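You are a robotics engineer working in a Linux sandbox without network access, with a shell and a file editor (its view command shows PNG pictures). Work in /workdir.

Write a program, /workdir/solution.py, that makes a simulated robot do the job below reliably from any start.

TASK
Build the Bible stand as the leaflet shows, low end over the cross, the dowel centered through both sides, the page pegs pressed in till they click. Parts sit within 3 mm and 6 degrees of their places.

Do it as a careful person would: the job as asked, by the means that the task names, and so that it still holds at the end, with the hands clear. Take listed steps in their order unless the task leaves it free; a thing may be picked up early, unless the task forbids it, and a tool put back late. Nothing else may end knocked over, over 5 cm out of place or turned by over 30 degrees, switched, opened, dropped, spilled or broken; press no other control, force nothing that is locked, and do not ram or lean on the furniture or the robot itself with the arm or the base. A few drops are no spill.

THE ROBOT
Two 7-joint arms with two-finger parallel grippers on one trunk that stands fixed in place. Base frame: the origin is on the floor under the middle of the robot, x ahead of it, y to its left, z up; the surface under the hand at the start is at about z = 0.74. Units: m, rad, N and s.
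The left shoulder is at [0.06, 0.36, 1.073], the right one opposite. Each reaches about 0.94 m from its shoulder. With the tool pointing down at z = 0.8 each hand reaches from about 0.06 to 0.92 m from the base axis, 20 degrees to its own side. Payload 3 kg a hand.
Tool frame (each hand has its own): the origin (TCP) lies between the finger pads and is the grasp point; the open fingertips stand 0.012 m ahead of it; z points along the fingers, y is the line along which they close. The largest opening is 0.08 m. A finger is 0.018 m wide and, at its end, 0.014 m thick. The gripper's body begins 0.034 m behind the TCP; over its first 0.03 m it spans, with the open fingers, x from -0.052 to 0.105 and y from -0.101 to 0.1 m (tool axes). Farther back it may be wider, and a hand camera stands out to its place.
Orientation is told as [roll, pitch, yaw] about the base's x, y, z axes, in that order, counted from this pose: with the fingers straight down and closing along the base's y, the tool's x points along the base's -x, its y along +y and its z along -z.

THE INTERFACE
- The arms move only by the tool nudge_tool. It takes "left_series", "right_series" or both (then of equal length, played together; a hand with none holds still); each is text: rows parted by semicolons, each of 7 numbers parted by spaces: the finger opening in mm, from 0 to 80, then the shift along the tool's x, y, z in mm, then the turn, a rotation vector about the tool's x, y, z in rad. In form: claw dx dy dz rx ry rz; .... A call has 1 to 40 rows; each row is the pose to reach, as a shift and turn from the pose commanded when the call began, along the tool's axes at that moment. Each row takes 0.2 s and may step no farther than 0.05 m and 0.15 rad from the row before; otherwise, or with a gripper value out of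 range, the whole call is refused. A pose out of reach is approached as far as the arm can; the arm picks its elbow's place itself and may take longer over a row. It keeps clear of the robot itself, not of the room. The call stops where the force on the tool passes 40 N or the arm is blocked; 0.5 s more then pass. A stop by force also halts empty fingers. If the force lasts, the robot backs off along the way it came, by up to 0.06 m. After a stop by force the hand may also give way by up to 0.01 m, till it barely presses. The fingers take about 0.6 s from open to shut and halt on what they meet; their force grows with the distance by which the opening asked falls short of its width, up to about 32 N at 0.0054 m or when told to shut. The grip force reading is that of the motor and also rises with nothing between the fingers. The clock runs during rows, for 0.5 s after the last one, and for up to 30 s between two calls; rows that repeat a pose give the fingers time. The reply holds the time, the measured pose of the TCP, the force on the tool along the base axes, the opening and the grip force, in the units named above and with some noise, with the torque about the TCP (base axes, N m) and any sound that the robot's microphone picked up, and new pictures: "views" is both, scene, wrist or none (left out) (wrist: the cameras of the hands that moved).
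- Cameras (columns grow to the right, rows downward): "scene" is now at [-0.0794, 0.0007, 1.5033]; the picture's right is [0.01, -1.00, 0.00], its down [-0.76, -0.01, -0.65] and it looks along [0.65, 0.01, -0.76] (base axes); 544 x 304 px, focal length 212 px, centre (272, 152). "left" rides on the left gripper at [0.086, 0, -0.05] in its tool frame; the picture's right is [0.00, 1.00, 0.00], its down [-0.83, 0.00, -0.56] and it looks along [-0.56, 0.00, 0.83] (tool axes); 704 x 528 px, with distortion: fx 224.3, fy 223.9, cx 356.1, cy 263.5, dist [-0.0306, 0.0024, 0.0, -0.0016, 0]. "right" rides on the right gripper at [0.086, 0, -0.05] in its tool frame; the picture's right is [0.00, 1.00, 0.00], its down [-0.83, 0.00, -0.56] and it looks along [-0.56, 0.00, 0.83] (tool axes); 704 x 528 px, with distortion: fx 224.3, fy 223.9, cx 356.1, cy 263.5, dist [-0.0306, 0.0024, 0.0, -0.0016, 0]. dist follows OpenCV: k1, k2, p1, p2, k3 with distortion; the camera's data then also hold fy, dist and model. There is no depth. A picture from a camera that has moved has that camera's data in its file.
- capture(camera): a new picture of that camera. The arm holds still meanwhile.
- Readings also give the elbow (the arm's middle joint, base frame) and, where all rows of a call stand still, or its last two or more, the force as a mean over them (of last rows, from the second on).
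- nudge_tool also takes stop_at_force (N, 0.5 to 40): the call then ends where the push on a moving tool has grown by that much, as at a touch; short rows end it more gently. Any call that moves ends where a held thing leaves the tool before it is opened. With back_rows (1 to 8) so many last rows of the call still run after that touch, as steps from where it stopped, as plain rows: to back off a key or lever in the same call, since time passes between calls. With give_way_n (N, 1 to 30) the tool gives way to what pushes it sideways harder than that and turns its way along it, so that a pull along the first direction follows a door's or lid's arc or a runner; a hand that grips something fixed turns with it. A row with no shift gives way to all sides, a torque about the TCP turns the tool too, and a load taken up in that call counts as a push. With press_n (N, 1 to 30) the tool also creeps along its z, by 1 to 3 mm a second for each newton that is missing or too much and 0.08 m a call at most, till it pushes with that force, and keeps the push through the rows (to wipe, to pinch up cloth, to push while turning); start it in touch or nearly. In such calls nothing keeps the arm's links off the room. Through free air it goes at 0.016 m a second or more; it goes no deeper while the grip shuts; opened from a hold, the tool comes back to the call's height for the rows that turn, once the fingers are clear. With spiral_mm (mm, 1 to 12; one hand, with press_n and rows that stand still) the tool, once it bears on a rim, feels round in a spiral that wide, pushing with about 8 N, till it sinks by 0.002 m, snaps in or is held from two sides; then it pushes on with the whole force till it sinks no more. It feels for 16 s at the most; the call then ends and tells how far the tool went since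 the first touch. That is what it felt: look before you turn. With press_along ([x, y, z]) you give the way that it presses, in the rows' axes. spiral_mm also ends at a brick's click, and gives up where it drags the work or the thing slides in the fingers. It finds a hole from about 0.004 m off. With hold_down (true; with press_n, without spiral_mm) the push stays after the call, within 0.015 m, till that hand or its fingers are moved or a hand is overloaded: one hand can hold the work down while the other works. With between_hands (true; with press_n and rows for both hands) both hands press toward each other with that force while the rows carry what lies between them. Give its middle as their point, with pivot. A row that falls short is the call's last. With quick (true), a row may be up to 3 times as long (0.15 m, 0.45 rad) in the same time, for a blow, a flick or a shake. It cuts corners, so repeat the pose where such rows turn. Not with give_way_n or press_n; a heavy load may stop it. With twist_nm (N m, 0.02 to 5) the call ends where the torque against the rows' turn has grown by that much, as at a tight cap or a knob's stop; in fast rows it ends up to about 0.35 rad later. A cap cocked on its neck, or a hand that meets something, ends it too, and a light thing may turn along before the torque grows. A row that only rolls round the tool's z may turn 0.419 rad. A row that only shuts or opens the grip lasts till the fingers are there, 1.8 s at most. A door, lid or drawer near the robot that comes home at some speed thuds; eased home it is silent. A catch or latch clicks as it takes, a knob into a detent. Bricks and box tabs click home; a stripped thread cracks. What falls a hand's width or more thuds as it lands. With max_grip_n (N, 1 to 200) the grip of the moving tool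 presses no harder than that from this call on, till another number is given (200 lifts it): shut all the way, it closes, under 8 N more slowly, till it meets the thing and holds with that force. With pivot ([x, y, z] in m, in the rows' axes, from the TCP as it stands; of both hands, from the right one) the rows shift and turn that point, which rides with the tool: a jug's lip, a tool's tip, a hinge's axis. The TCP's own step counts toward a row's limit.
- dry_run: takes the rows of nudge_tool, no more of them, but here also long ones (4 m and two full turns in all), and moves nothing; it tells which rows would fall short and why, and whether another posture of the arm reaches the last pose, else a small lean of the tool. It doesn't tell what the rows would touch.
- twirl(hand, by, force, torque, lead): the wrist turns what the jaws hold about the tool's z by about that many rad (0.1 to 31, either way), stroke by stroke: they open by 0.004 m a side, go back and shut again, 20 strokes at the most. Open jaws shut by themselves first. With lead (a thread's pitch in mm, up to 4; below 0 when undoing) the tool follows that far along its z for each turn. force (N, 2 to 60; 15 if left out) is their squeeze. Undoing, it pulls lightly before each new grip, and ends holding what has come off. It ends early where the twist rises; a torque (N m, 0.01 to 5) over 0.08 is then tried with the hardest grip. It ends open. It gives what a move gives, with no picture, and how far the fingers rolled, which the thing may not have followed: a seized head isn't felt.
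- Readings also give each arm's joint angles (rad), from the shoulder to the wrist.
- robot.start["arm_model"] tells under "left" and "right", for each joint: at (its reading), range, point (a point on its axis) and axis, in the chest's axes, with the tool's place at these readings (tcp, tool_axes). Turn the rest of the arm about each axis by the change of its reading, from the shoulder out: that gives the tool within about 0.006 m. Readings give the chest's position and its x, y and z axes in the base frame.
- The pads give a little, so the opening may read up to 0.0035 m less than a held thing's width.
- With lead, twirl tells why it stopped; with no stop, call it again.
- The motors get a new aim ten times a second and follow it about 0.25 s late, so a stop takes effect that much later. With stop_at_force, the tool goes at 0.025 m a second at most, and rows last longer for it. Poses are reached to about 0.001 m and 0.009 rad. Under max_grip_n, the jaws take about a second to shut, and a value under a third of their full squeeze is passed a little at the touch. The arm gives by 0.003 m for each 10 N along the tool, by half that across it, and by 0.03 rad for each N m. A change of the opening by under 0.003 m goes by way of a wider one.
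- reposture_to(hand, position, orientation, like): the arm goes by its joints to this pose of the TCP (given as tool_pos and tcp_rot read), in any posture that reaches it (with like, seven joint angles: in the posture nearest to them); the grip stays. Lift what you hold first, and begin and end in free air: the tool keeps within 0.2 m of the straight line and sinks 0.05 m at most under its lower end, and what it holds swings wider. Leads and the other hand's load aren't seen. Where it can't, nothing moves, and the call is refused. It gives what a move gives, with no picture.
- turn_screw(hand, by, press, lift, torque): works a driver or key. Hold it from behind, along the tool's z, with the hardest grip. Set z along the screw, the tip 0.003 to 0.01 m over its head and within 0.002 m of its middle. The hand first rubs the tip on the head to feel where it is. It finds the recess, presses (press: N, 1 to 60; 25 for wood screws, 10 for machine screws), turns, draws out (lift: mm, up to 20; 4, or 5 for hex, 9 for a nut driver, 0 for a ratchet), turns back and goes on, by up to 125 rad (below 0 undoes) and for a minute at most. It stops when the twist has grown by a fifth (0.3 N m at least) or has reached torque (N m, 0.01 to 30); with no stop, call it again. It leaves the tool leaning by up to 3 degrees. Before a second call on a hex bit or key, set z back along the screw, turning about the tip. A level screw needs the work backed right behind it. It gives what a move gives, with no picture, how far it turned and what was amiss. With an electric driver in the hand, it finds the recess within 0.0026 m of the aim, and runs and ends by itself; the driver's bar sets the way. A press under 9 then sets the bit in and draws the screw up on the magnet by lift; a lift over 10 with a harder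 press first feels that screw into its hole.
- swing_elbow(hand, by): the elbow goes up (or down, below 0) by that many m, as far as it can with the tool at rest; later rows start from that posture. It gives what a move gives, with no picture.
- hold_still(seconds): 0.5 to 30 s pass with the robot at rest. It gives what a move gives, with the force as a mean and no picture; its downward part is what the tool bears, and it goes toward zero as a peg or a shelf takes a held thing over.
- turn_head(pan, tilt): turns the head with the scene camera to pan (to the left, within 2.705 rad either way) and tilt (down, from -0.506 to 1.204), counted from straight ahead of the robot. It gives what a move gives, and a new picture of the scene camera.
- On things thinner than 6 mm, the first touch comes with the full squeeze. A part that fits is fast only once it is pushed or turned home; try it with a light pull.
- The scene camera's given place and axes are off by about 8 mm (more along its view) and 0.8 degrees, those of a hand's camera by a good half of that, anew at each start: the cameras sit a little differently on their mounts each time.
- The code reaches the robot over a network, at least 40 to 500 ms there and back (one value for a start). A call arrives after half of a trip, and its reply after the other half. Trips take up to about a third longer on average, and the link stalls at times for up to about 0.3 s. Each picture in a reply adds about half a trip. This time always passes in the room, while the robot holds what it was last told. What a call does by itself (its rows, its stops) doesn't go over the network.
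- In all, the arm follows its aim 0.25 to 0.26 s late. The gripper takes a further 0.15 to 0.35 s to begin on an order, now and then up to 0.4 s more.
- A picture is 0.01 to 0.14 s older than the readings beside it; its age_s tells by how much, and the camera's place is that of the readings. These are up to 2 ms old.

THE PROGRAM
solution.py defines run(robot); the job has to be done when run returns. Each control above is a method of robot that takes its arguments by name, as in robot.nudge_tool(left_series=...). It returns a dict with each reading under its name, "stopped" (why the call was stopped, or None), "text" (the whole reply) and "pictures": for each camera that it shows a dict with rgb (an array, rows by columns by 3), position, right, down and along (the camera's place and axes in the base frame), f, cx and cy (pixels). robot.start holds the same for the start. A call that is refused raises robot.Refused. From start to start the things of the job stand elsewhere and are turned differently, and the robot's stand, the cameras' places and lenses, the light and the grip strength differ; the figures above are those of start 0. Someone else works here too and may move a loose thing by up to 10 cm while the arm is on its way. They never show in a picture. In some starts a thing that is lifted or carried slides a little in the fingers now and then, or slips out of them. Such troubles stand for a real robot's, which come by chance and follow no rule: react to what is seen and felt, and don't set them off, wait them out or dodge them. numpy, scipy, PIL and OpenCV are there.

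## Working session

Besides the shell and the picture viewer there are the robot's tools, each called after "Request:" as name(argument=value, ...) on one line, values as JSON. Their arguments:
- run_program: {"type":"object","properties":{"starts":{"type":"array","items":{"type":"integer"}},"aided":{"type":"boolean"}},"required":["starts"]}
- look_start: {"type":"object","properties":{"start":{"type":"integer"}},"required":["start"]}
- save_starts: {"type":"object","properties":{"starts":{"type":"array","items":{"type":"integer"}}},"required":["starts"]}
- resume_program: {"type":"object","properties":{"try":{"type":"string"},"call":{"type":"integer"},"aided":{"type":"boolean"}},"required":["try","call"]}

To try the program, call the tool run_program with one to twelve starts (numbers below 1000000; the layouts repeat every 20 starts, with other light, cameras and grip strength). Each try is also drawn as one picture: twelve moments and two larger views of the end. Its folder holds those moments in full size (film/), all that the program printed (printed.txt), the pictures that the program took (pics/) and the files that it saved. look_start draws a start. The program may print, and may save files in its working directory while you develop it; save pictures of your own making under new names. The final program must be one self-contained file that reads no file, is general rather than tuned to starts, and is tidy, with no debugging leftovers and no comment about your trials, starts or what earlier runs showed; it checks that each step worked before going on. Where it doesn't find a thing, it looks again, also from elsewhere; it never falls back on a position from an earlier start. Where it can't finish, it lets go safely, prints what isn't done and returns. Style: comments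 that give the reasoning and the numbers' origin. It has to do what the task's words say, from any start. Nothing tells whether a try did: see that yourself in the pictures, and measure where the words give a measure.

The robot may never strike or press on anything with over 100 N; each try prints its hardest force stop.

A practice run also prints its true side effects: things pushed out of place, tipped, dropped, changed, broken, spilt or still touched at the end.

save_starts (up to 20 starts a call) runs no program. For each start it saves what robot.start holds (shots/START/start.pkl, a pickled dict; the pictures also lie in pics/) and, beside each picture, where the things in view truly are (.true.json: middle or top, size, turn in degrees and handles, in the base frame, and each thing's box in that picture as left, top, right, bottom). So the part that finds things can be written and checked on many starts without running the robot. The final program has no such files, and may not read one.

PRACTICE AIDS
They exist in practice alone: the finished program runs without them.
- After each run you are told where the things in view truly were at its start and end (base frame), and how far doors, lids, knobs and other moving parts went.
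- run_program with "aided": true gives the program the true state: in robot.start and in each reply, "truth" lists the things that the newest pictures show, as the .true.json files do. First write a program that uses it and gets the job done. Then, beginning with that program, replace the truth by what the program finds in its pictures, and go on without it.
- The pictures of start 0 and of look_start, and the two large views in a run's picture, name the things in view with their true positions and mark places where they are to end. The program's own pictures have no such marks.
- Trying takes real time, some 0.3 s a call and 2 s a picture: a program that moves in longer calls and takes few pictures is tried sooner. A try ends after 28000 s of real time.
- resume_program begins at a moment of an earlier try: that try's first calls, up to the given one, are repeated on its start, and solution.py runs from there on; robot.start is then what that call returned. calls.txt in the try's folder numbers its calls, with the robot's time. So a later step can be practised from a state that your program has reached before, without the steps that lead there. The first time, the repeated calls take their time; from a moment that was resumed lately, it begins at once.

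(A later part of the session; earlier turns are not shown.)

```bash
cd /workdir; cat src/c_vision* src/d_volume*
```

```text
# --------------------------------------------------------------------------
# Seeing: the known shapes are fitted to the edges in the pictures.
# --------------------------------------------------------------------------

class View:
    """A picture, the pose of its camera, and what of the hands is in its way."""

    def __init__(self, picture, nominal, mount, blockers):
        self.nominal, self.eye, self.blockers = nominal, nominal @ mount, blockers
        self.focal = np.array([picture["f"], picture.get("fy", picture["f"])])
        self.centre = np.array([picture["cx"], picture["cy"]]) - 0.5     # given from the corner of a pixel
        self.dist = np.array(picture.get("dist", np.zeros(5)), float)
        self.rgb = np.ascontiguousarray(picture["rgb"], np.uint8)
        self.image = cv2.GaussianBlur(self.rgb.astype(np.float32), (0, 0), 0.6)

    def pixels(self, points):
        """Pixels of points in the camera's frame, by OpenCV's lens model."""
        depth = np.maximum(points[..., 2], 1e-3)
        x, y = np.clip(points[..., 0] / depth, -2.2, 2.2), np.clip(points[..., 1] / depth, -2.2, 2.2)
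        k1, k2, p1, p2, k3 = self.dist
        r2 = x * x + y * y
        g = 1 + r2 * (k1 + r2 * (k2 + r2 * k3))
        return np.stack([x * g + 2 * p1 * x * y + p2 * (r2 + 2 * x * x),
                         y * g + p1 * (r2 + 2 * y * y) + 2 * p2 * x * y], -1) * self.focal + self.centre

    def project(self, points):
        return self.pixels(apply(inv(self.eye), points))

    def rays(self, uv):
        """Directions in the camera's frame."""
        flat = (np.asarray(uv, float).reshape(-1, 1, 2) - self.centre) / self.focal
        flat = cv2.undistortPointsIter(flat, np.eye(3), self.dist, None, None, (cv2.TERM_CRITERIA_COUNT, 10, 0))[:, 0]
        return unit(np.c_[flat, np.ones(len(flat))])

    def depths(self, blocks, step):
        """How far each pixel sees before one of the blocks, 2 m at most; worked out in squares of `step` pixels."""
        rows, columns = self.rgb.shape[:2]
        uv = np.stack(np.meshgrid(np.arange(step / 2, columns, step), np.arange(step / 2, rows, step)), -1)
        rays = self.rays(uv)
        shares = free_share(self.eye[:3, 3], apply(self.eye, 2 * rays / rays[:, 2:]), blocks)
        return cv2.resize(2 * shares.reshape(uv.shape[:2]).astype(np.float32), (columns, rows), interpolation=cv2.INTER_NEAREST)

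    def free(self):
        """The pixels that no hand covers, with 8 pixels to spare."""
        return cv2.erode(self.depths(self.blockers, 8), np.ones((17, 17))) == 2

    def inside(self, uv, margin=5):
        rows, columns = self.image.shape[:2]
        return ((uv > margin) & (uv < [columns - margin, rows - margin])).all(-1)

    def edge_strength(self, uv, normal, reach):
        """Colour change per pixel along each normal, in half pixels from -reach to reach, and the brightness."""
        steps = np.arange(-2 * reach - 1, 2 * reach + 2) * 0.5
        along = normal[:, ::-1] * [1, -1]
        colour = 0
        for t in (-1.2, 0, 1.2):
            at = ((uv + t * along)[:, None] + steps[:, None] * normal[:, None]).astype(np.float32)
            colour += cv2.remap(self.image, at, None, cv2.INTER_CUBIC, borderMode=cv2.BORDER_REPLICATE) / 3
        return np.linalg.norm(colour[:, 2:] - colour[:, :-2], axis=2), colour[:, 1:-1].mean(2)


class Sight:
    """One shape in one view. `place(x)` is its pose, and `eye(x)` the camera's, for the unknowns x."""

    def __init__(self, view, shape, place, blockers=(), eye=None):
        self.view, self.shape, self.place = view, shape, place
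        self.eye = eye or (lambda x: view.eye)
        self.blockers = np.concatenate([view.blockers, np.reshape(blockers, (-1, 6, 4))])

    def measure(self, x, reach):
        """For the visible edge samples: how they move with x, and the edges found within `reach` pixels."""
        T, eye = self.place(x), self.eye(x)
        point, tangent, label = self.shape.edges(apply(inv(T), eye[:3, 3]))
        to_camera = inv(eye) @ T
        seen = apply(to_camera, point)
        uv = self.view.pixels(seen)
        along = self.view.pixels(apply(to_camera, point + MM * tangent)) - uv
        # Nearer than 4 cm, the 0.3 mm that a shape may be off come to 2 pixels.
        keep = self.view.inside(uv) & (np.linalg.norm(along, axis=1) > 0.2) & (np.linalg.norm(seen, axis=1) > 0.04)
        keep[keep] = ~hidden(eye[:3, 3], apply(T, point[keep]), self.blockers, slack=-0.7 * MM)
        self.uv, self.label, point = uv[keep], label[keep], point[keep]
        self.point = point
        self.normal = unit(along[keep])[:, ::-1] * [1, -1]
        if not keep.any():
            return np.zeros((0, len(x))), np.zeros((0, 4 * reach + 1)), np.zeros((0, 4 * reach + 1))
        moved = [self.view.pixels(apply(inv(self.eye(x + d)) @ self.place(x + d), point)) for d in 1e-5 * np.eye(len(x))]
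        rates = ((np.array(moved) - self.uv) * self.normal).sum(2).T / 1e-5
        return (rates, *self.view.edge_strength(self.uv, self.normal, reach))


def find_peaks(strength, brightness):
    """Place (pixels from the middle) and quality (0 to 1) of each peak of the edge strength."""
    left, mid, right = strength[:, :-2], strength[:, 1:-1], strength[:, 2:]
    fine = 0.5 * (left - right) / np.minimum(left - 2 * mid + right, -1e-6)
    place = (np.arange(mid.shape[1]) - mid.shape[1] // 2 + np.clip(fine, -0.5, 0.5)) * 0.5
    # Grain and wood figure give about 1.5 levels a pixel, more where it is bright.
    floor = 2.5 + 0.03 * brightness[:, 1:-1]
    return place, np.where((mid > left) & (mid >= right), mid ** 2 / (mid ** 2 + floor ** 2), 0)


class Fit:
    """Finds the unknowns x that lay the sights' edges on the pictures' edges.

    `spread` is the standard deviation of x known beforehand. A random search over
    that range picks the right edges, then least squares gives a fraction of a pixel.
    `support` is the share of the visible edge length that was found.
    """

    def __init__(self, sights, spread, search=True):
        self.sights, self.spread = sights, np.array(spread, float)
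        self.x = np.zeros(len(self.spread))
        self.support, self.count, self.error = 0.0, 0, self.spread
        if not self.measure(2):
            return
        if search:
            self.search()
        for width in (1.5, 0.8, 0.6):
            if self.measure(4):
                self.refine(width)

    def measure(self, reach):
        self.rates, strength, brightness = map(np.concatenate, zip(*(s.measure(self.x, reach) for s in self.sights)))
        self.count = len(self.rates)
        if self.count >= 8:
            self.place, self.quality = find_peaks(strength, brightness)
        return self.count >= 8

    def search(self):
        reach = int(np.clip(2.5 * np.percentile(np.linalg.norm(self.rates * self.spread, axis=1), 97) + 2, 4, 40))
        self.measure(reach)
        random = np.random.default_rng(0)
        loose = inv(self.rates.T @ self.rates / self.count + np.diag(0.05 / self.spread ** 2))
        # Some 350 samples will do, if the few that tell a thing no other tells (a rail's ends) are among them.
        worth = 3 + ((self.rates @ loose) * self.rates).sum(1)
        some = random.random(self.count) < 350 * worth / worth.sum()
        rates, quality = self.rates[some], np.pad(self.quality[some], ((0, 0), (6, 6)))
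        row, middle = np.arange(len(rates)), quality.shape[1] // 2
        # Later rounds try near the best guesses, in steps shaped by what moves the edges.
        step = np.linalg.cholesky(inv(rates.T @ rates / len(rates) + np.diag(4 / self.spread ** 2)))
        guesses = random.normal(size=(4000, len(self.x))) * self.spread
        for width in (max(reach / 8, 1.5), max(reach / 14, 1.1), 1.0, 0.7):
            blur = np.exp(-0.5 * (np.arange(-15, 16) * 0.5 / width) ** 2)
            table = np.minimum(cv2.filter2D(quality, -1, blur[None], borderType=cv2.BORDER_CONSTANT), 1)
            index = np.clip(np.rint(2 * guesses @ rates.T).astype(int) + middle, 0, 2 * middle)
            score = table[row, index].mean(1) - 0.004 * ((guesses / self.spread) ** 2).sum(1)
            best = guesses[np.argsort(-score)[:60]]
            near = np.repeat(best, 40, 0)
            guesses = np.r_[best, near + 0.8 * width * random.normal(size=near.shape) @ step.T]
        self.x = self.x + best[0]

    def refine(self, width):
        row, step = np.arange(self.count), np.zeros(len(self.x))
        for _ in range(6):
            miss = self.place - (self.rates @ step)[:, None]
            weight = self.quality * np.exp(-0.5 * (miss / width) ** 2)
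            pick = weight.argmax(1)
            self.miss, self.weight = miss[row, pick], weight[row, pick]
            # Neighbouring samples err together, so each counts as if good to 1 pixel only.
            normal = (self.rates.T * self.weight) @ self.rates + np.diag(1 / self.spread ** 2)
            pull = self.rates.T @ (self.weight * self.miss) - (self.x + step) / self.spread ** 2
            step = step + np.linalg.solve(normal, pull)
        self.x = self.x + step
        self.covariance = np.linalg.inv(normal)
        self.error = np.sqrt(np.diag(self.covariance))
        self.support = self.weight.mean()


def calibrate(views):
    """How a hand's camera sits on its mount, from points matched between its pictures.

    The two rays to one point must meet. The views are turned far against each other,
    which tells all six numbers of the mount to about 0.2 mm and 0.5 mrad.
    """
    sift = cv2.SIFT_create(contrastThreshold=0.015, enable_precise_upscale=True)
    features = []
    for view in views:
        points, marks = sift.detectAndCompute(cv2.cvtColor(view.rgb, cv2.COLOR_RGB2GRAY), view.free().astype(np.uint8))
        features.append((view.rays(cv2.KeyPoint_convert(points)), marks) if len(points) > 1 else None)
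    pairs = [(i, j, features[i][0][a.queryIdx], features[j][0][a.trainIdx])
             for i in range(len(views)) for j in range(i) if features[i] and features[j]
             for a, b in cv2.BFMatcher().knnMatch(features[i][1], features[j][1], k=2) if a.distance < 0.75 * b.distance]
    if len(pairs) < 50:
        raise Trouble("the pictures have too little in common to check the camera")
    first, second, ray1, ray2 = map(np.array, zip(*pairs))
    nominal = np.array([view.nominal for view in views])

    def misses(x, keep):
        eyes = nominal @ twist(x)
        a, b = eyes[first[keep]], eyes[second[keep]]
        u, v = np.einsum("nij,nj->ni", a[:, :3, :3], ray1[keep]), np.einsum("nij,nj->ni", b[:, :3, :3], ray2[keep])
        across_u, across_v = np.cross(a[:, :3, 3] - b[:, :3, 3], u), np.cross(a[:, :3, 3] - b[:, :3, 3], v)
        return views[0].focal[0] * (u * across_v).sum(1) / np.sqrt((across_u ** 2 + across_v ** 2).sum(1))

    x = np.zeros(6)
    for pixels in (10, 3, 1.2):
        keep = np.abs(misses(x, slice(None))) < pixels
        x = least_squares(misses, x, loss="cauchy", f_scale=pixels / 3, x_scale=0.01, args=(keep,)).x
    return twist(x)


# --------------------------------------------------------------------------
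# Finding: the pictures vote on what each cell of space over the table is made of.
# --------------------------------------------------------------------------

# Mean and deviation of log(red / green), log(blue / green) and log(green), less the table's.
# Measured against the table like this, they hold in any light and for any camera.
COLOURS = {"table": ((0.01, 0.0, -0.15), (0.06, 0.07, 0.75)),
           "pale": ((0.40, -0.28, 0.2), (0.08, 0.12, 0.45)),
           "red": ((0.86, -0.43, -0.85), (0.16, 0.25, 0.8)),
           "dark": ((0.54, -0.22, -0.72), (0.11, 0.20, 0.45)),
           "brass": ((0.36, -1.0, -0.3), (0.14, 0.40, 0.7))}
MATERIALS = {PLINTH: "dark", SIDE: "red", LEDGE: "dark", RAIL: "pale", DOWEL: "pale", PEG: "brass"}


class Volume:
    CELL = 3 * MM
    CORNER = np.array([0.21, -0.60, TABLE + CELL / 2])
    SIZE = (200, 360, 88)

    def __init__(self, views, known):
        nx, ny, nz = self.SIZE
        self.ground = self.CORNER + self.CELL * np.stack(np.meshgrid(range(nx), range(ny), 0, indexing="ij"), -1)[:, :, 0]
        votes, full = np.zeros((nz, nx, ny, 8), np.uint8), 255 // len(views)
        for view in views:
            camera = np.array([[view.focal[0], 0, view.centre[0]], [0, view.focal[1], view.centre[1]], [0, 0, 1]])
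            plain = cv2.initUndistortRectifyMap(camera, view.dist, None, camera, view.rgb.shape[1::-1], cv2.CV_32FC1)
            maps, depths = (cv2.remap(image, *plain, cv2.INTER_NEAREST) for image in (self.classify(view, full), view.depths(known, 4)))
            to_image = camera @ inv(view.eye)[:3]
            for k in range(nz):
                # Columns of a layer run along y, rows along x.
                H = np.c_[to_image[:, [1, 0]] * self.CELL, to_image @ np.r_[self.CORNER + k * self.CELL * Z, 1]]
                layer, limit = (cv2.warpPerspective(image, H, (ny, nx), flags=cv2.WARP_INVERSE_MAP) for image in (maps, depths))
                # A picture has no say about what lies behind the parts already known.
                depth = H[2, 0] * np.arange(ny) + H[2, 1] * np.arange(nx)[:, None] + H[2, 2]
                cv2.add(votes[k], layer, votes[k], ((depth > 0.03) & (depth < limit)).astype(np.uint8))
        votes = np.ascontiguousarray(votes.transpose(3, 1, 2, 0))
        seen = np.maximum(votes[6], np.float32(3.3 * full))     # fewer than four pictures prove little
        green = votes[0] / seen
        # The floor has the colours of wood, so only what is over the table counts.
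        top = cv2.morphologyEx((green[..., 0] > 0.4).astype(np.uint8), cv2.MORPH_OPEN, np.ones((5, 5)))
        table = cv2.rectangle(0 * top, cv2.boundingRect(top), 1, cv2.FILLED)
        self.edges = (votes[7] / seen).astype(np.float16)
        # A cell through which a camera sees the table is empty, so that vote counts double.
        shares = [np.clip(votes[i] / seen - 2 * green, -0.3, 1).astype(np.float16) for i in range(1, 6)]
        # Other things are columns of other colours that reach down to the table.
        filled = np.cumsum(np.where(shares.pop() > 0.6, 1, -1), 2, dtype=np.int16)
        heights = (filled.argmax(2) + 1) * (filled.max(2) > 0) * cv2.erode(table, np.ones((21, 21)), borderValue=0)
        self.heights = cv2.morphologyEx(heights.astype(np.uint8), cv2.MORPH_OPEN, np.ones((3, 3)))
        # The leaflet shows the parts in their colours, so the search keeps out of tall things and what is behind them.
        tall = np.maximum.accumulate((self.heights * self.CELL > 0.06) & (self.ground[..., 0] > 0.5)).astype(np.uint8)
        tall = cv2.morphologyEx(tall, cv2.MORPH_CLOSE, np.ones((1, 61)))
        open_to = cv2.dilate(table, np.ones((9, 9))) > tall
        open_to[[0, -1]], open_to[:, [0, -1]] = False, False
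        self.safe = cv2.erode(np.uint8(open_to), np.ones((41, 41)), borderValue=0) > 0
        self.votes = {name: share * open_to[..., None] for name, share in zip([*COLOURS][1:], shares)}

    def clutter(self):
        """Points on the skin of the other things."""
        level, inner = np.arange(self.SIZE[2]), cv2.erode(self.heights, np.ones((3, 3)))
        skin = (level < self.heights[..., None]) & (level >= inner[..., None].astype(int) - 1)
        skin[1::2], skin[:, 1::2] = False, False
        return self.points(skin)

    def spots(self):
        """Points on the table, 3 cm apart and 6 cm from its edges and the leaflet."""
        return self.ground[::10, ::10][self.safe[::10, ::10]]

    def classify(self, view, full):
        """For each pixel, up to `full` points for each colour, for none of them, for counting at all, and for an edge."""
        free, log = view.free(), np.log(view.image + 1)
        colour = np.dstack([log[..., 0] - log[..., 1], log[..., 2] - log[..., 1], log[..., 1]])
        uv = view.project(self.ground[::2, ::2].reshape(-1, 3))
        column, row = uv[view.inside(uv)].astype(int).T
        ground = colour[row, column][free[row, column]]
        # Warm or cold light trades red for blue; the table's excess of green, about 0.27, stays.
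        ground = ground[np.abs(ground[:, 0] + ground[:, 1] + 0.29) < 0.12]
        maps = np.zeros(free.shape + (8,), np.uint8)
        if len(ground) > 50:
            colour -= np.median(ground, 0).astype(np.float32)
            likeness = np.dstack([np.exp(-0.25 * (((colour - np.float32(mean)) / np.float32(deviation)) ** 2).sum(2) ** 1.5)
                                  for mean, deviation in COLOURS.values()])
            change = np.sqrt(sum(cv2.Sobel(view.image, -1, *axis, scale=1 / 8) ** 2 for axis in ((0, 1), (1, 0))).sum(2))
            edges = change ** 2 / (change ** 2 + (5 + 0.06 * view.image.mean(2)) ** 2)
            maps[:] = np.rint(full * np.dstack([likeness, likeness.max(2) < 0.05, free, edges])) * free[..., None]
        return maps

    def cells(self, points):
        index = np.rint((points - self.CORNER) / self.CELL).astype(np.intp)
        return np.ravel_multi_index(tuple(np.moveaxis(index, -1, 0)), self.SIZE, mode="clip")

    def points(self, mask):
        return self.CORNER + self.CELL * np.argwhere(mask)

    def tally(self, shape, poses):
        """For each pose: the shape's material inside it and just outside, the edges, and its height over the table."""
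        votes, means = self.votes[MATERIALS[shape]], []
        for points, cells, below in zip(shape.probes, (votes, votes, self.edges), (-1.5, 0, 0)):
            points = points @ poses[:, :3, :3].transpose(0, 2, 1) + poses[:, None, :3, 3]
            means.append(np.where(points[..., 2] < TABLE - 2 * MM, below, cells.ravel()[self.cells(points)]).mean(1, dtype=np.float32))
        return *means, points[..., 2].min(1) - TABLE

    def score(self, shape, poses):
        inside, outside, edges, height = self.tally(shape, poses)
        return 1.3 * inside - 0.6 * np.maximum(outside, 0) + edges - 3 * np.clip(height - 25 * MM, 0, 0.1)

    def explain(self, part):
        """Takes the votes away in and around a part that has been found."""
        corners = part.points()
        low, high = np.clip((np.array([corners.min(0), corners.max(0)]) - self.CORNER) / self.CELL + [[-3], [4]], 0, self.SIZE).astype(int)
        points = self.points(np.ones(high - low)) + low * self.CELL
        near = self.cells(points[distances(points, part.blocks()) < 5 * MM])
        for votes in self.votes.values():
            votes.ravel()[near] = 0

    def search(self, shape, random, wrong, leaning):
        """The likeliest places of a shape, best first: random guesses, of which the best climb uphill.

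        Unless `leaning`, it stands or lies square to the table, which leaves far less to try.
        """
        votes, inside, count = self.votes[MATERIALS[shape]], shape.probes[0], 30000
        seeds, middle = self.points(votes > max(0.3, 0.5 * votes.max())), inside.mean(0)
        if not len(seeds):
            return []
        angles = random.uniform(-np.pi, np.pi, (count, 3)) * [1, 0.2, 1]
        if not leaning:
            angles[:, 1:] = random.integers(4, size=(count, 2)) * [shape is PEG, shape is not PLINTH] * np.pi / 2
        poses = np.tile(np.eye(4), (count, 1, 1))
        poses[:, :3, :3] = Rotation.from_euler("ZYX", angles).as_matrix() @ turn(Y, np.pi / 2 * shape.turned)[:3, :3]
        poses[:, :3, 3] = random.choice(seeds, count) - np.einsum("nij,nj->ni", poses[:, :3, :3], random.choice(inside, count))
        poses = poses[np.argsort(-np.concatenate([self.score(shape, some) for some in np.split(poses, 10)]))[:3000]]
        # No more than 4 from each 3 cm cube go on, lest one place take all the turns.
        cubes = (poses @ np.r_[middle, 1] // 0.03) @ [1, 100, 10000, 0]
        poses = poses[np.tril(cubes == cubes[:, None]).sum(1) <= 4][:120]
        count = len(poses)
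        for step in np.repeat([12, 6, 3, 1.5], 4) * MM:
            moves = random.normal(size=(2, count, 25, 3)) * (random.random((2, count, 25, 3)) < 0.4) * step
            moves[:, :, 0] = 0
            shifts, turns = moves[0], moves[1] / shape.levers if leaning else moves[1] * Z / shape.levers.max()
            turns = Rotation.from_rotvec(turns.reshape(-1, 3)).as_matrix().reshape(count, 25, 3, 3)
            children, axes = np.repeat(poses[:, None], 25, 1), poses[:, None, :3, :3]
            children[..., :3, :3] = axes @ turns if leaning else turns @ axes
            children[..., :3, 3] += (axes @ (middle + shifts)[..., None])[..., 0] - children[..., :3, :3] @ middle
            scores = self.score(shape, children.reshape(-1, 4, 4)).reshape(count, 25)
            poses = children[np.arange(count), scores.argmax(1)]
        found = []
        for T in poses[np.argsort(-scores.max(1))]:
            if all(np.linalg.norm(apply(T, middle) - apply(other, middle)) > 15 * MM for other in found + wrong):
                found.append(T)
        return found
```

```bash
cd /workdir; cat src/e_arms* src/f_world*
```

```text
# --------------------------------------------------------------------------
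# Moving an arm.
# --------------------------------------------------------------------------

PARKED = [-0.17, -0.66, 0, 2.61, 0, 1.19, -0.17]     # from the arm's model: elbow straight up, wrist unwound


def hand_pose(position, yaw=0.0, pitch=0.0, roll=0.0):
    return pose(position, Rotation.from_euler("xyz", [roll, pitch, yaw]).as_matrix()) @ DOWN


def hand_angles(tool):
    """Yaw, pitch and roll."""
    R = tool @ DOWN
    return np.array([heading(R[:, 0]), -np.arcsin(np.clip(R[2, 0], -1, 1)), np.arctan2(R[2, 1], R[2, 2])])


def eye_pose(position, yaw, elevation):
    """The tool's pose that puts its camera at this position, looking so far below the horizon."""
    axes = hand_pose((0, 0, 0), yaw, elevation - LENS_ELEVATION)
    return shift(*(position - apply(axes, LENS[:3, 3]))) @ axes


def raised(T, height):
    return shift(z=max(0.0, height - T[2, 3])) @ T


def aloft(tool):
    """The pose, raised till the hand clears the stand, which is 148 mm tall."""
    return shift(z=max(0.0, TABLE + 0.175 - hand(tool, 80).points()[:, 2].min())) @ tool


def path(stops, pace):
    """Rows on straight lines through the stops, with one more at each, lest the arm cut the corner.

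    The yaw is swept as a number, so the wrist never winds up.
    """
    poses = []
    for start, goal in zip(stops, stops[1:]):
        if poses and np.allclose(start, goal):
            continue
        a, b = np.r_[start[:3, 3], hand_angles(start)], np.r_[goal[:3, 3], hand_angles(goal)]
        count = int(max(np.linalg.norm(b[:3] - a[:3]) / pace, np.abs(b[3:] - a[3:]).sum() / 0.13)) + 1
        poses += [hand_pose(row[:3], *row[3:]) for row in np.linspace(a, b, count + 1)[1:]] + [goal]
    return poses


class Arm:
    """Moves are worked out from the measured pose, so errors do not add up."""

    def __init__(self, robot, name):
        self.robot, self.name = robot, name
        self.sign = 1 if name == "left" else -1
        self.other, self.opening, self.clicked = None, 80.0, False
        self.hindered = 0                       # how often the other arm was in its way
        self.mount, self.offsets = np.eye(4), []
        self.part, self.grip = None, None       # what it holds, and the pose of that in the tool's frame
        self.read(robot.start)

    def read(self, reply):
        self.tool = hand_pose(reply[self.name + "_tool_pos"], *reply[self.name + "_tcp_rot"][::-1])
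        self.width, self.force = reply[self.name + "_gripper_width"] / MM, reply[self.name + "_wrist_force"]
        self.joints, self.elbow = np.array(reply[self.name + "_joint angles"]), reply[self.name + "_elbow"]
        if self.part and self.width < 2:
            part, self.part = self.part, None
            raise Trouble(f"the {part.shape.name} slipped out of the fingers")
        if self.part:
            self.part.pose = self.tool @ self.grip

    def series(self, poses):
        rows = [untwist(inv(self.tool) @ T) / [MM, MM, MM, 1, 1, 1] for T in poses]
        return {self.name + "_series": "; ".join(f"{self.opening:.1f} " + " ".join(f"{v:.4f}" for v in row) for row in rows)}

    def play(self, poses, **options):
        """Runs one row for each pose; returns why it stopped early, or None."""
        for first in range(0, len(poses), 40):
            reply = self.robot.nudge_tool(**self.series(poses[first:first + 40]), views="none", **options)
            self.clicked |= any(sound in reply["text"] for sound in ("snap", "click"))
            self.hindered += "other arm" in reply["text"]
            self.read(reply)
            self.other.read(reply)
            if reply["stopped"]:
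                return reply["stopped"]
        return None

    def strain(self, tool, lean=65):
        """A cost for how awkward a pose is. Near the table the hand may lean 65 degrees before the arm's links come too low."""
        yaw, pitch, _ = hand_angles(tool) / DEG
        slant = np.arccos(np.clip(-tool[2, 2], -1, 1)) / DEG
        if not -175 < self.sign * yaw < 95 or abs(pitch) > 65 or slant > lean:     # the yaw's limits are the last joint's
            return np.inf
        return abs(self.sign * yaw + 20) / 60 + (slant / 45) ** 2 + 15 * max(0, -self.sign * tool[1, 3])

    def reaches(self, *goals):
        """Whether the arm could travel to the first goal, and go on to the others."""
        poses = path([self.tool, aloft(self.tool), aloft(goals[0]), *goals], 45 * MM)
        return "fall short" not in self.robot.dry_run(**self.series(poses[::-1][::1 + len(poses) // 40][::-1]))["text"]

    def move(self, *goals, pace=45 * MM, exact=True):
        """Through free air; the last pose is repeated till the arm, which lags by 0.25 s, is at rest.

        Rows count from the commanded pose, which lies off the measured one after a push; hence the second go.
        """
        for _ in range(2):
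            poses, goals = path([self.tool, *goals], pace), goals[-1:]
            stopped = self.play(poses + poses[-1:])
            if stopped:
                raise Trouble(f"the {self.name} arm was stopped: {stopped}")
            distance, angle = apart(self.tool, goals[0])
            if not exact or distance < 6 * MM and angle < 4 * DEG:
                return
        raise Trouble(f"the {self.name} arm does not reach where it should")

    def travel(self, goal, exact=True):
        """Up, across and down."""
        self.move(aloft(self.tool), aloft(goal), goal, exact=exact)

    def raise_elbow(self):
        """Left to itself, the elbow may drift over to the other arm; straight up it is 0.3 m or more from the middle."""
        if self.sign * self.elbow[1] < 0.2 or self.elbow[2] < 1.25:
            self.read(self.robot.swing_elbow(hand=self.name, by=0.3))

    def park(self):
        """To the side, and into one and the same posture, so that no twist of the joints is carried from step to step."""
        goal = hand_pose((0.40, 0.42 * self.sign, TABLE + 0.36))
        for _ in range(3):
            if apart(self.tool, goal)[0] > 10 * MM:
                self.travel(goal, exact=False)
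                self.raise_elbow()
        if np.abs(self.joints - PARKED).max() > 0.3:
            self.read(self.robot.reposture_to(hand=self.name, position=goal[:3, 3].tolist(), orientation=[0, 0, 0], like=PARKED))
        self.hindered = 0

    def settle(self, goal, tip=(0, 0, 0), way=Z, tolerance=0.35 * MM):
        """Brings a point that rides with the tool onto the line through its goal along `way`.

        The arm answers in steps of about 1 mm and 9 mrad, so this corrects by a share of
        the measured error till that is small, and leaves the turn alone once it is within a step.
        It does not go on against something that it feels.
        """
        for attempt in range(14):
            miss = apply(goal, tip) - apply(self.tool, tip)
            angles = untwist(inv(self.tool) @ goal)[3:]
            angles[np.abs(angles) < (0.005 if attempt < 8 else 0.009)] = 0
            along = miss @ way
            if unit(miss) @ self.force < -2.5:
                return
            if not angles.any() and abs(along) < 1.2 * MM and np.linalg.norm(miss - along * way) < tolerance * (1 + attempt / 10):
                return
            share = 1.0 if np.linalg.norm(miss) > 2 * MM else 0.6
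            aim = shift(*share * miss) @ self.tool @ shift(*tip) @ twist(np.r_[0, 0, 0, 0.8 * angles]) @ inv(shift(*tip))
            if self.play(path([self.tool, aim], 8 * MM), stop_at_force=12):
                raise Trouble(f"the {self.name} hand met something while lining up")

    def slide(self, vector, pace, force, **options):
        """A straight move that ends at a touch; returns whether it did.

        A stop takes 0.25 s, and the arm pushes 3 N harder for each mm it goes on,
        so where a touch is likely the pace (m a row) should be about 1 mm.
        """
        count = int(np.linalg.norm(vector) / pace) + 1
        poses = [shift(*vector * min(1, k / count)) @ self.tool for k in range(1, count + 3)]
        return self.play(poses, stop_at_force=force, **options) is not None

    def fingers(self, opening):
        self.opening = min(opening, 80)
        self.play([self.tool] * 4)

    def hold(self, part, grip):
        self.part, self.grip = part, grip
        part.pose = self.tool @ grip

    def release(self, gap=10):
        self.part = None
        self.fingers(self.width + gap)

    def back_off(self, distance=0.035):
        self.move(self.tool @ shift(z=-distance), pace=8 * MM, exact=False)

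    def blocks(self):
        return hand(self.tool, self.width).blocks()

    def remount(self, mount, views):
        self.mount = mount
        for view in views:
            view.eye = view.nominal @ mount

    def capture(self):
        """A picture's camera data are steadier than the readings, but lie beside them by a fixed offset."""
        picture = self.robot.capture(camera=self.name)["pictures"][self.name]
        axes = Rotation.from_matrix(np.c_[picture["right"], picture["down"], picture["along"]]).as_matrix()
        self.offsets.append(picture["position"] - apply(self.tool, LENS[:3, 3]))
        nominal = pose(picture["position"] - np.mean(self.offsets, 0), axes)
        own = np.delete(self.blocks(), CAMERA_BOXES, 0)
        return View(picture, nominal, self.mount, np.concatenate([own, self.other.blocks()]))


# --------------------------------------------------------------------------
# What is known of the table.
# --------------------------------------------------------------------------

PLINTH_TOP = TABLE + 22 * MM
FOUND = 0.45            # edge support: a part in its true place gives 0.5 to 0.9, a wrong place under 0.4
KIT = {PLINTH: 1, SIDE: 2, RAIL: 3, DOWEL: 1, LEDGE: 1, PEG: 2}
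FLIPS = {PLINTH: [Z], RAIL: [X], LEDGE: [X], PEG: [X]}


class Seat:
    """Where a part belongs, in mm from the middle of the plinth's top."""

    def __init__(self, name, shape, position, axes=np.eye(4)):
        self.name, self.shape, self.pose = name, shape, shift(*np.array(position) * MM) @ axes


def bar_top(shape, x):
    return slope_top(x) - NOTCH_DEPTH - LAP + shape.height


ACROSS = turn(Z, -90 * DEG)
# In the leaflet's order. The rails go in from the lowest up, so that the hand never reaches down beside one.
# The hands hold the dowel along its x axis, which leans 12 degrees to keep them off the leaflet.
SEATS = ([Seat("right side", SIDE, (0, -SLOT_Y, 0)), Seat("left side", SIDE, (0, SLOT_Y, 0)),
          Seat("dowel", DOWEL, HOLE, turn(Y, 78 * DEG) @ turn(X, -90 * DEG))] +
         [Seat(f"{name} rail", RAIL, (x, 0, bar_top(RAIL, x)), ACROSS) for name, x in zip(("low", "middle", "top"), NOTCHES[1:])] +
         [Seat("ledge", LEDGE, (NOTCHES[0], 0, bar_top(LEDGE, NOTCHES[0])), ACROSS)] +
         [Seat(f"{name} peg", PEG, (NOTCHES[0], y, bar_top(LEDGE, NOTCHES[0]))) for name, y in (("right", -PEG_Y), ("left", PEG_Y))])


def spread(x=0.0, y=0.0, z=0.0, rx=0.0, ry=0.0, rz=0.0):
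    """Standard deviations, given in mm and degrees."""
    return np.maximum(np.r_[x * MM, y * MM, z * MM, rx * DEG, ry * DEG, rz * DEG], 1e-6)


def level(T):
    """The pose with its tilt taken out."""
    return shift(*T[:3, 3]) @ turn(Z, heading(T[:3, 0]))


def squeeze(room, want):
    """A cost that grows with the square of the missing room, so that scant room gets shared out evenly."""
    return 2 * max(0, want - room) ** 2 / want if room > -0.5 else np.inf


class World:
    def __init__(self):
        self.parts = []
        self.clutter, self.spots = np.zeros((0, 3)), []

    @property
    def plinth(self):
        return next((part for part in self.parts if part.shape is PLINTH), None)

    def mounted(self, shape=None):
        return [part for part in self.parts if part.seat and shape in (None, part.shape)]

    def loose(self, shape):
        return [part for part in self.parts if part.shape is shape and not part.seat]

    def missing(self, shape):
        return KIT[shape] - sum(part.shape is shape for part in self.parts)

    def stand(self):
        return [self.plinth] + self.mounted()

    def empty_seats(self):
        return [seat for seat in SEATS if all(part.seat is not seat for part in self.parts)]

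    def place_of(self, seat):
        """A seat's pose in the room. Once both sides stand, the rest goes by them."""
        frame, sides = self.plinth.pose, self.mounted(SIDE)
        if len(sides) == 2 and seat.shape is not SIDE:
            right, left = (side.pose[:3, 3] for side in sorted(sides, key=lambda side: side.seat.pose[1, 3]))
            frame = shift(*(left + right) / 2) @ turn(Z, heading(left - right) - 90 * DEG)
        return frame @ seat.pose

    def sits(self, part, seat):
        """The task allows 3 mm and 6 degrees, less what the cameras may be off. A peg that has not clicked is 4 mm too high."""
        place, middle = self.place_of(seat), shift(*part.shape.middle)
        distance, angle = apart(part.twin(place) @ middle, place @ middle)
        return part.shape is seat.shape and distance < 2.3 * MM and angle < 5 * DEG

    def offset(self, part, seat):
        """Where a part is, in mm along the axes of a seat."""
        return apply(inv(self.place_of(seat)), part.pose[:3, 3]) / MM

    def engaged(self, part, seat):
        """Whether a part is so far in its seat that it stays there when let go."""
        if part.shape is not DOWEL:
            return np.linalg.norm(self.offset(part, seat)) < 9.2
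        hole = apply(inv(part.pose) @ self.place_of(seat), -SLOT_Y * MM * Z) / MM
        return np.linalg.norm(hole[:2]) < 3 and abs(hole[2]) < 85

    # ---- Following parts that are known

    def blocks(self, without):
        """Edges within 2 mm of the table are lost in its shadows, so it counts as that much higher."""
        table = block(-2000, 2000, -2000, 2000, 0, TABLE / MM + 2)
        return np.concatenate([part.blocks() for part in self.parts if part is not without] + [[table]])

    def fit(self, group, views, frame, deviations, start=np.eye(4), search=True):
        """Fits parts as one rigid body; `start` and the deviations are along the axes of `frame`. Nothing is moved yet."""
        sights = []
        for part in group:
            others, inside = self.blocks(part), start @ inv(frame) @ part.pose
            sights += [Sight(view, part.shape, lambda x, inside=inside: frame @ twist(x) @ inside, others) for view in views]
        fit = Fit(sights, deviations, search)
        fit.motion = frame @ twist(fit.x) @ start @ inv(frame)
        return fit

    def locate(self, group, views, frame, *ranges, starts=(np.eye(4),), least=FOUND):
        """Moves the parts to the best fit. A later range or start counts only if it fits clearly better, by 6 samples at least."""
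        best = None
        for start, deviations in [(starts[0], each) for each in ranges] + [(each, ranges[-1]) for each in starts[1:]]:
            fit = self.fit(group, views, frame, deviations, start)
            if best is None or fit.support > best.support + max(0.025, 6 / (fit.count + 1)):
                best = fit
        if best.support < least:
            raise Trouble(f"the {group[0].shape.name} is not where it was")
        for part in group:
            part.pose = best.motion @ part.pose

    def camera_error(self, views, parts, far):
        """The change of camera, common to the views, that fits them to the parts; about `far` mm at most."""
        sights = [Sight(view, part.shape, lambda x, T=part.pose: T, self.blocks(part), lambda x, T=view.eye: T @ twist(x))
                  for view in views for part in parts]
        return twist(Fit(sights, far * spread(1, 1, 1, 0.15, 0.15, 0.15), search=False).x)

    def see_resting(self, part, views):
        """A thing at rest keeps its height and tilt, and one picture would tell those badly."""
        frame = shift(*part.middle())
        self.locate([part], views, frame, spread(1.5, 1.5, 0.2, 0.1, 0.1, 0.7), spread(6, 6, 0.2, 0.1, 0.1, 3))

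    def see_held(self, arm, views, *more):
        """Between the pads a part can slide and turn in their plane, and hardly otherwise; mostly it slides down.

        The fingers hide its clearest edges, and their width tells that it is there, so less support will do.
        """
        ranges = [*more] + [spread(far, 0.3, far, 0.3, far, 0.3) for far in (1.5, 5)]
        down = unit(-arm.tool[2, :3] * [1, 0, 1])
        starts = [shift(*far * MM * down) for far in (0, 10, 20)] + [turn(Y, angle * DEG) for angle in (-12, 12)]
        self.locate([arm.part], views, arm.tool, *ranges, starts=starts, least=0.8 * FOUND)
        arm.grip = inv(arm.tool) @ arm.part.pose

    def see_stand(self, views):
        """Finds the stand, then sets each camera right by it, so that what is measured next is measured against it."""
        self.locate(self.stand(), views, self.plinth.pose, spread(1, 1, rz=0.4), spread(6, 6, rz=2.5))
        for view in views:
            view.eye = view.eye @ self.camera_error([view], self.stand(), 0.3)
        # Each side has 0.5 mm of play in its slot.
        for side in self.mounted(SIDE):
            side.pose = self.fit([side], views, side.pose, spread(0.3, 0.2), search=False).motion @ side.pose

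    # ---- Finding parts

    def refit(self, part, views, far, along=0):
        """Fits a part in all six ways, by about `far` mm at its ends and `along` mm lengthwise; returns the support."""
        inside = part.shape.probes[0]
        if part.shape is PLINTH:
            part.pose = level(shift(z=PLINTH_TOP - part.pose[2, 3]) @ part.pose)
            deviations = far * spread(1, 1, rz=0.6)
        else:
            deviations = far * MM / np.r_[1, 1, 1, part.shape.levers]
            deviations[inside.var(0).argmax()] += along * MM
        fit = self.fit([part], views, part.pose @ shift(*inside.mean(0)), deviations, search=far > 1)
        part.pose = fit.motion @ part.pose
        return fit.support

    def examine(self, shape, guess, volume, views):
        """The part that lies near a guess, or None."""
        part = Part(shape, guess)
        support = self.refit(part, views, 2.5)
        if support < 0.7 * FOUND:
            return None
        # Colours hardly tell a part from itself moved lengthwise, turned about or upside down; its edges do.
        middle = shift(*shape.middle)
        flips = [np.eye(4)] + [middle @ turn(axis, np.pi) @ inv(middle) for axis in FLIPS.get(shape, [])]
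        for other in [Part(shape, part.pose @ flip) for flip in flips]:
            better = self.refit(other, views, 1.5, 0.06 * np.ptp(shape.points, axis=0).max() / MM)
            if better > support:
                support, part = better, other
        inside, outside, _, height = volume.tally(shape, part.pose[None])
        # The top of a rail would pass for the dowel, but for the wood beside it.
        if support > FOUND and inside > 0.33 and height > -3 * MM and (shape is not DOWEL or outside < 0.3 * inside):
            return part
        return None

    def discover(self, shape, volume, views, random, leaning):
        """Adds what it finds of the missing parts of this shape, looking in their seats first."""
        wrong = []
        for attempt in range(3):
            if not self.missing(shape):
                return
            if attempt:
                guesses = volume.search(shape, random, wrong, leaning)[:5]
            else:
                guesses = [self.place_of(seat) for seat in SEATS if seat.shape is shape and self.plinth]
            for guess in guesses:
                if self.missing(shape) and volume.tally(shape, guess[None])[0] > 0.3:
                    part = self.examine(shape, guess, volume, views)
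                    if part:
                        self.parts.append(part)
                        volume.explain(part)
                    elif attempt:
                        wrong.append(guess)

    def review(self, views):
        """Forgets all but those parts of the stand that are still to be seen in their places."""
        if not self.plinth:
            self.parts = []
            return
        self.parts = self.stand()
        motion = self.fit(self.parts, views, self.plinth.pose, spread(6, 6, rz=3)).motion
        for part in self.parts:
            part.pose = motion @ part.pose
        self.parts = [part for part in self.parts if self.refit(part, views, 1.5, 2) > FOUND]

    def find_all(self, views):
        """Searches the table for the parts that are missing."""
        random = np.random.default_rng(len(views))
        for attempt in range(2):
            volume = Volume(views, self.blocks(None)[:-1])
            if not attempt:
                self.clutter, self.spots = volume.clutter(), volume.spots()
            for part in self.parts:
                volume.explain(part)
            for leaning, shape in product((False, True)[:attempt + 1], KIT):
                self.discover(shape, volume, views, random, leaning)
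            if not any(map(self.missing, KIT)):
                return

    def assign_seats(self):
        for part in self.parts:
            part.seat = None
        for seat, part in product(SEATS if self.plinth else [], self.parts):
            if self.sits(part, seat):
                part.seat = seat

    # ---- Room

    def crowding(self, body, want, without=()):
        """The cost of a body's having less than `want` mm of room."""
        if body.points()[:, 2].min() < TABLE - 0.5 * MM:
            return np.inf
        cost = sum(squeeze(body.gap(part) / MM, want) for part in self.parts if part not in without)
        # The clutter is known to a few cells only, and rather too large.
        room = clearance(apply(inv(body.pose), self.clutter[np.linalg.norm(self.clutter - body.middle(), axis=1) < 0.2]), body.shape.blocks)
        return cost + max(0, want - 4 - room / MM)
```

```bash
cd /workdir; cat src/g_plan*
```

```text
# --------------------------------------------------------------------------
# Choosing how to hold a part. Costs are counted like mm of missing room.
# --------------------------------------------------------------------------

BACK = 0.03             # the fingers come in along the tool's z from this far
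HALF_WAY = -46.0        # with the dowel's middle here, the hand at its tail is 3 mm from the side


class Grasp:
    """`held` is the tool's pose in the part's frame; `width` and `gap` are the mm between the pads and how much wider they open.

    `lean` tips the hand against the part; the closing fingers then tip the part too.
    """

    def __init__(self, cost, held, width, gap, lean=np.eye(4)):
        self.cost, self.held, self.tool = cost, held, lean @ held
        self.width, self.opening = width, width + gap


def both_ways(*angles):
    return [0] + [sign * angle for angle in angles for sign in (-1, 1)]


def by_edge(x, z, pitch, flip=0):
    """Across the thickness of a board."""
    return hand_pose((x * MM, 0, z * MM), pitch=pitch * DEG) @ turn(Z, flip * np.pi)


def by_width(x, z, width, thickness, rolls):
    """Grasps for a board that lies flat or nearly so: across `width`, the fingertips 1 mm short of its underside."""
    for face, flip, pitch, roll in product((-90, 90), (0, 1), both_ways(15, 30), rolls):
        sin, cos = abs(np.sin(roll * DEG)), np.cos(roll * DEG)
        depth = max(thickness / 2 - 1, (width * sin - thickness * cos) / 2 + 2) * MM - FINGER * abs(np.sin(pitch * DEG))
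        held = (shift(x * MM, 0, z * MM) @ turn(X, (face + roll) * DEG) @ hand_pose(-depth * Z, flip * np.pi, pitch * DEG) @
                shift(z=-FINGERTIP))
        for gap in (16, 8):
            yield abs(pitch) / 4 + abs(roll) / 3, held, width * cos + thickness * sin, gap


def side_grasps():
    # On a tooth of the sloped edge: best square to the slope and over the centre of weight, at x = 8.
    for x, depth, pitch, gap in product((8, 39, -38), (19, 9), (-31, -15, 0, -45), (9, 6)):
        yield Grasp(abs(x - 8) / 12 + (19 - depth) / 4 + abs(pitch + 31) / 8, by_edge(x, slope_top(x) - depth, pitch), 9, gap)
    # A side that leans on something may have any edge on top.
    edges = [(67, 20, 90), (67, 60, 90), (67, 100, 90), (-67, 18, -90), (-30, -5, 180), (30, -5, 180), (39, 95, -31), (-38, 49, -31)]
    for (x, z, pitch), extra, flip in product(edges, both_ways(25), (0, 1)):
        yield Grasp(8 + abs(extra) / 10, by_edge(x, z, pitch + extra, flip), 9, 12)
    # Only the low end fits between the fingers: one pad on the shoulder, one on the tip of the first tooth.
    for cost, *rest in by_width(-66, 21, 42, 9, both_ways(15)):
        yield Grasp(8 + cost, *rest)


def bar_grasps(bar):
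    # 8 mm off the middle the hand's rear box and its camera both pass the sides.
    foot = shift(z=-bar.height * MM)
    for x, depth, pitch, roll, gap in product((-8, -30, 30, -85, 85), (4, 1, -2), both_ways(15, 30), both_ways(5, 10, 15), (22, 16, 10, 6)):
        cost = abs(x + 8) / 15 + (4 - depth) / 2 + abs(pitch) / 6 + abs(roll) / 3 + abs(gap - 10) / 8
        yield Grasp(cost, by_edge(x, -depth, pitch), bar.thickness, gap, foot @ turn(X, roll * DEG) @ inv(foot))
    # Upside down or flat, it is held off its middle, which is left for the other hand, and clear of the notches.
    for x in (-45, 45, -85, 85, -20, 20):
        yield Grasp(12, by_edge(x, 4 - bar.height, 180), bar.thickness, 10)
        for cost, *rest in by_width(x, -bar.height / 2, bar.height, bar.thickness, both_ways(15, 30, 45)) if x < 0 else []:
            yield Grasp(4 + abs(x) / 30 + cost, *rest)


def dowel_grasps():
    # The fingertips stay 0.7 mm short of its underside, which keeps them off its rest and off the table.
    # Leaning back by 6 degrees, the hand's camera sees the far tip past the hand's body.
    for reach, tilt, gap in product((80, 45, 0, -45, -80), (-6, -16, -26, 4, 14, 24), (12, 7)):
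        tips = shift(4.3 * MM - FINGER * abs(np.sin(tilt * DEG))) @ hand_pose(-reach * MM * Z, pitch=(tilt - 90) * DEG)
        yield Grasp((80 - reach) / 20 + abs(tilt + 6) / 2, tips @ shift(z=-FINGERTIP), 10, gap)


def peg_grasps():
    for tilt, height, gap in product(both_ways(15, 30), (16, 20), (16, 8)):
        yield Grasp(abs(tilt) / 4 + (height - 16) / 2, hand_pose(height * MM * Z, pitch=tilt * DEG) @ shift(z=-GROOVE), 11.5, gap)
    # A lying peg is held in the pads' corners: the hand then leans as far one way at the table as the other way at the ledge.
    for (tilt, height), gap in product(((-45, 14), (-36, 13), (-54, 16), (-90, 21)), (16, 8)):
        held = hand_pose((5 * MM, 0, height * MM), pitch=tilt * DEG) @ shift(FINGER, 0, -FINGERTIP)
        yield Grasp(12 + abs(tilt + 45) / 6, held, 11.5, gap)


GRASPS = {SIDE: [*side_grasps()], RAIL: [*bar_grasps(RAIL)], LEDGE: [*bar_grasps(LEDGE)], DOWEL: [*dowel_grasps()], PEG: [*peg_grasps()]}


def cheapest(options, costs):
    """The least total of what costs(*option) yields, and that option. The sums grow only while they may still win."""
    options = list(options)
    heap = [(0.0, i, costs(*option)) for i, option in enumerate(options)]
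    while heap:
        total, i, rest = heapq.heappop(heap)
        more = next(rest, None)
        if more is None:
            return total, options[i]
        if more < np.inf:
            heapq.heappush(heap, (total + more, i, rest))
    return np.inf, None


def way_in(tool):
    """Over a grasp, before it, and at it."""
    return [shift(z=0.06) @ tool @ shift(z=-BACK), tool @ shift(z=-BACK), tool]


class Plan:
    """Ways to bring a part to one seat. With `ask`, the robot is asked whether its arms reach the poses."""

    def __init__(self, world, seat):
        self.world, self.seat, self.known = world, seat, {}

    def landing(self, arm, part, held, width, ask=False):
        """The cost of setting a part in when it is held like this, and the symmetry to turn it by."""
        world, place, dowel = self.world, self.world.place_of(self.seat), self.seat.shape is DOWEL

        def costs(symmetry):
            if dowel:
                way = [place @ shift(z=y * MM) @ held for y in (HALF_WAY, -90, -130, -170)]
            else:
                way = [shift(z=height) @ place @ symmetry @ held for height in (0, 0.025)]
            yield arm.strain(way[0]) + (np.inf if dowel and arm.sign > 0 else 0)
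            for tool in way + [way[0] @ shift(z=-BACK)]:
                yield world.crowding(hand(tool, width + 10), 3, [part])
            yield 0 if not ask or arm.reaches(*way[::-1]) else np.inf

        return cheapest(zip(part.shape.symmetries[:1 if dowel else None]), costs)

    def remembered(self, method, arm, part, grasp):
        key = method, arm, part, grasp.held.tobytes()
            self.known[key] = method(arm, part, grasp.held, grasp.width)[0]

    def meeting(self, giver, part, held, tool, ask):
        """Where the part is to be for a change of hands: each wrist on its own side, both hands leaning alike."""
        taker, tools = giver.other, np.array([held, tool])
        wrists = apply(held, -0.2 * Z) - apply(tool, -0.2 * Z)
        # Its z runs from the right wrist to the left one and its x down.
        pair = frame_of(tools[:, :3, 3].mean(0), giver.sign * wrists, tools[:, :3, 2].sum(0) + 0.01 * held[:3, 1])
        centre = np.maximum(self.world.plinth.pose[:3, 3] - 0.11 * X, [0.42, -1, 0])

        def costs(T):
            yield giver.strain(T @ held, 100) + taker.strain(T @ tool, 100) + 20 * (apply(T, pair[:3, 3])[2] - TABLE)
            for body in (Part(part.shape, T), hand(T @ held, 60), hand(T @ tool, 30), hand(T @ tool @ shift(z=-0.09), 30)):
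                yield self.world.crowding(body, 30, [part])
            yield 0 if not ask or giver.reaches(T @ held) and taker.reaches(T @ tool @ shift(z=-0.09), T @ tool) else np.inf

        places = [frame_of([*centre[:2], TABLE + height], apply(turn(Z, yaw * DEG), Y), apply(turn(Y, pitch * DEG), -Z)) @ inv(pair)
                  for height, yaw, pitch in product((0.17, 0.23, 0.29), both_ways(25, 50), both_ways(25))]
        return cheapest(zip(places), costs)

    def handover(self, giver, part, held, width, ask=False):
        """The cost of having the other hand take the part and set it in; its grasp, and the symmetry that goes with it."""
        def costs(grasp, symmetry):
            yield grasp.cost
            yield self.remembered(self.landing, giver.other, part, grasp)
            for back in (0, 0.02, 0.05):
                tool = symmetry @ grasp.held @ shift(z=-back)
                room = min(hand(held, width + 10).gap(hand(tool, grasp.opening)),
                           hand(held @ shift(z=-back), width + 10).gap(hand(symmetry @ grasp.held, grasp.opening))) / MM
                yield np.inf if room < 5 or part.gap(hand(part.pose @ tool, grasp.opening)) < 1.5 * MM else max(0, 15 - room) / 3
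            yield self.meeting(giver, part, held, symmetry @ grasp.held, ask)[0]

        grasps = [grasp for grasp in GRASPS[part.shape] if np.allclose(grasp.tool, grasp.held) and grasp.opening > grasp.width + 8]
        return cheapest(product(grasps if part.shape is not PEG else [], part.shape.symmetries), costs)

    def pick(self, parts, arms):
        """The part, arm and grasp to begin with, and which of the part's twin poses the grasp refers to."""
        world = self.world

        def costs(part, arm, grasp, place):
            # The nearer a part lies to the stand, the more it is in the way, and the harder to get at later.
            yield grasp.cost + 400 * np.linalg.norm((part.middle() - world.plinth.middle())[:2])
            way = way_in(place @ grasp.tool)
            yield arm.strain(way[-1])
            yield 2.5 * squeeze(part.gap(hand(way[-1], grasp.opening)) / MM, 4)
            for tool, weight in zip(way[::-1], (2.5, 0.5, 0.5)):
                yield weight * world.crowding(hand(tool, grasp.opening), 4, [part])
            landing = self.remembered(self.landing, arm, part, grasp)
            yield min(landing, 20)
            if landing > 20:
                # A change of hands, or failing that, a change of place on the table.
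                yield min(self.remembered(self.handover, arm, part, grasp), landing - 20, 60)
            yield 0 if arm.reaches(*way) else np.inf

        options = [(part, arm, grasp, place) for part in parts for place in part.twins() for arm in arms for grasp in GRASPS[part.shape]]
        option = cheapest(options, costs)[1]
        if option is None:
            raise Trouble(f"there is no room to take a {self.seat.shape.name}")
        return option
```

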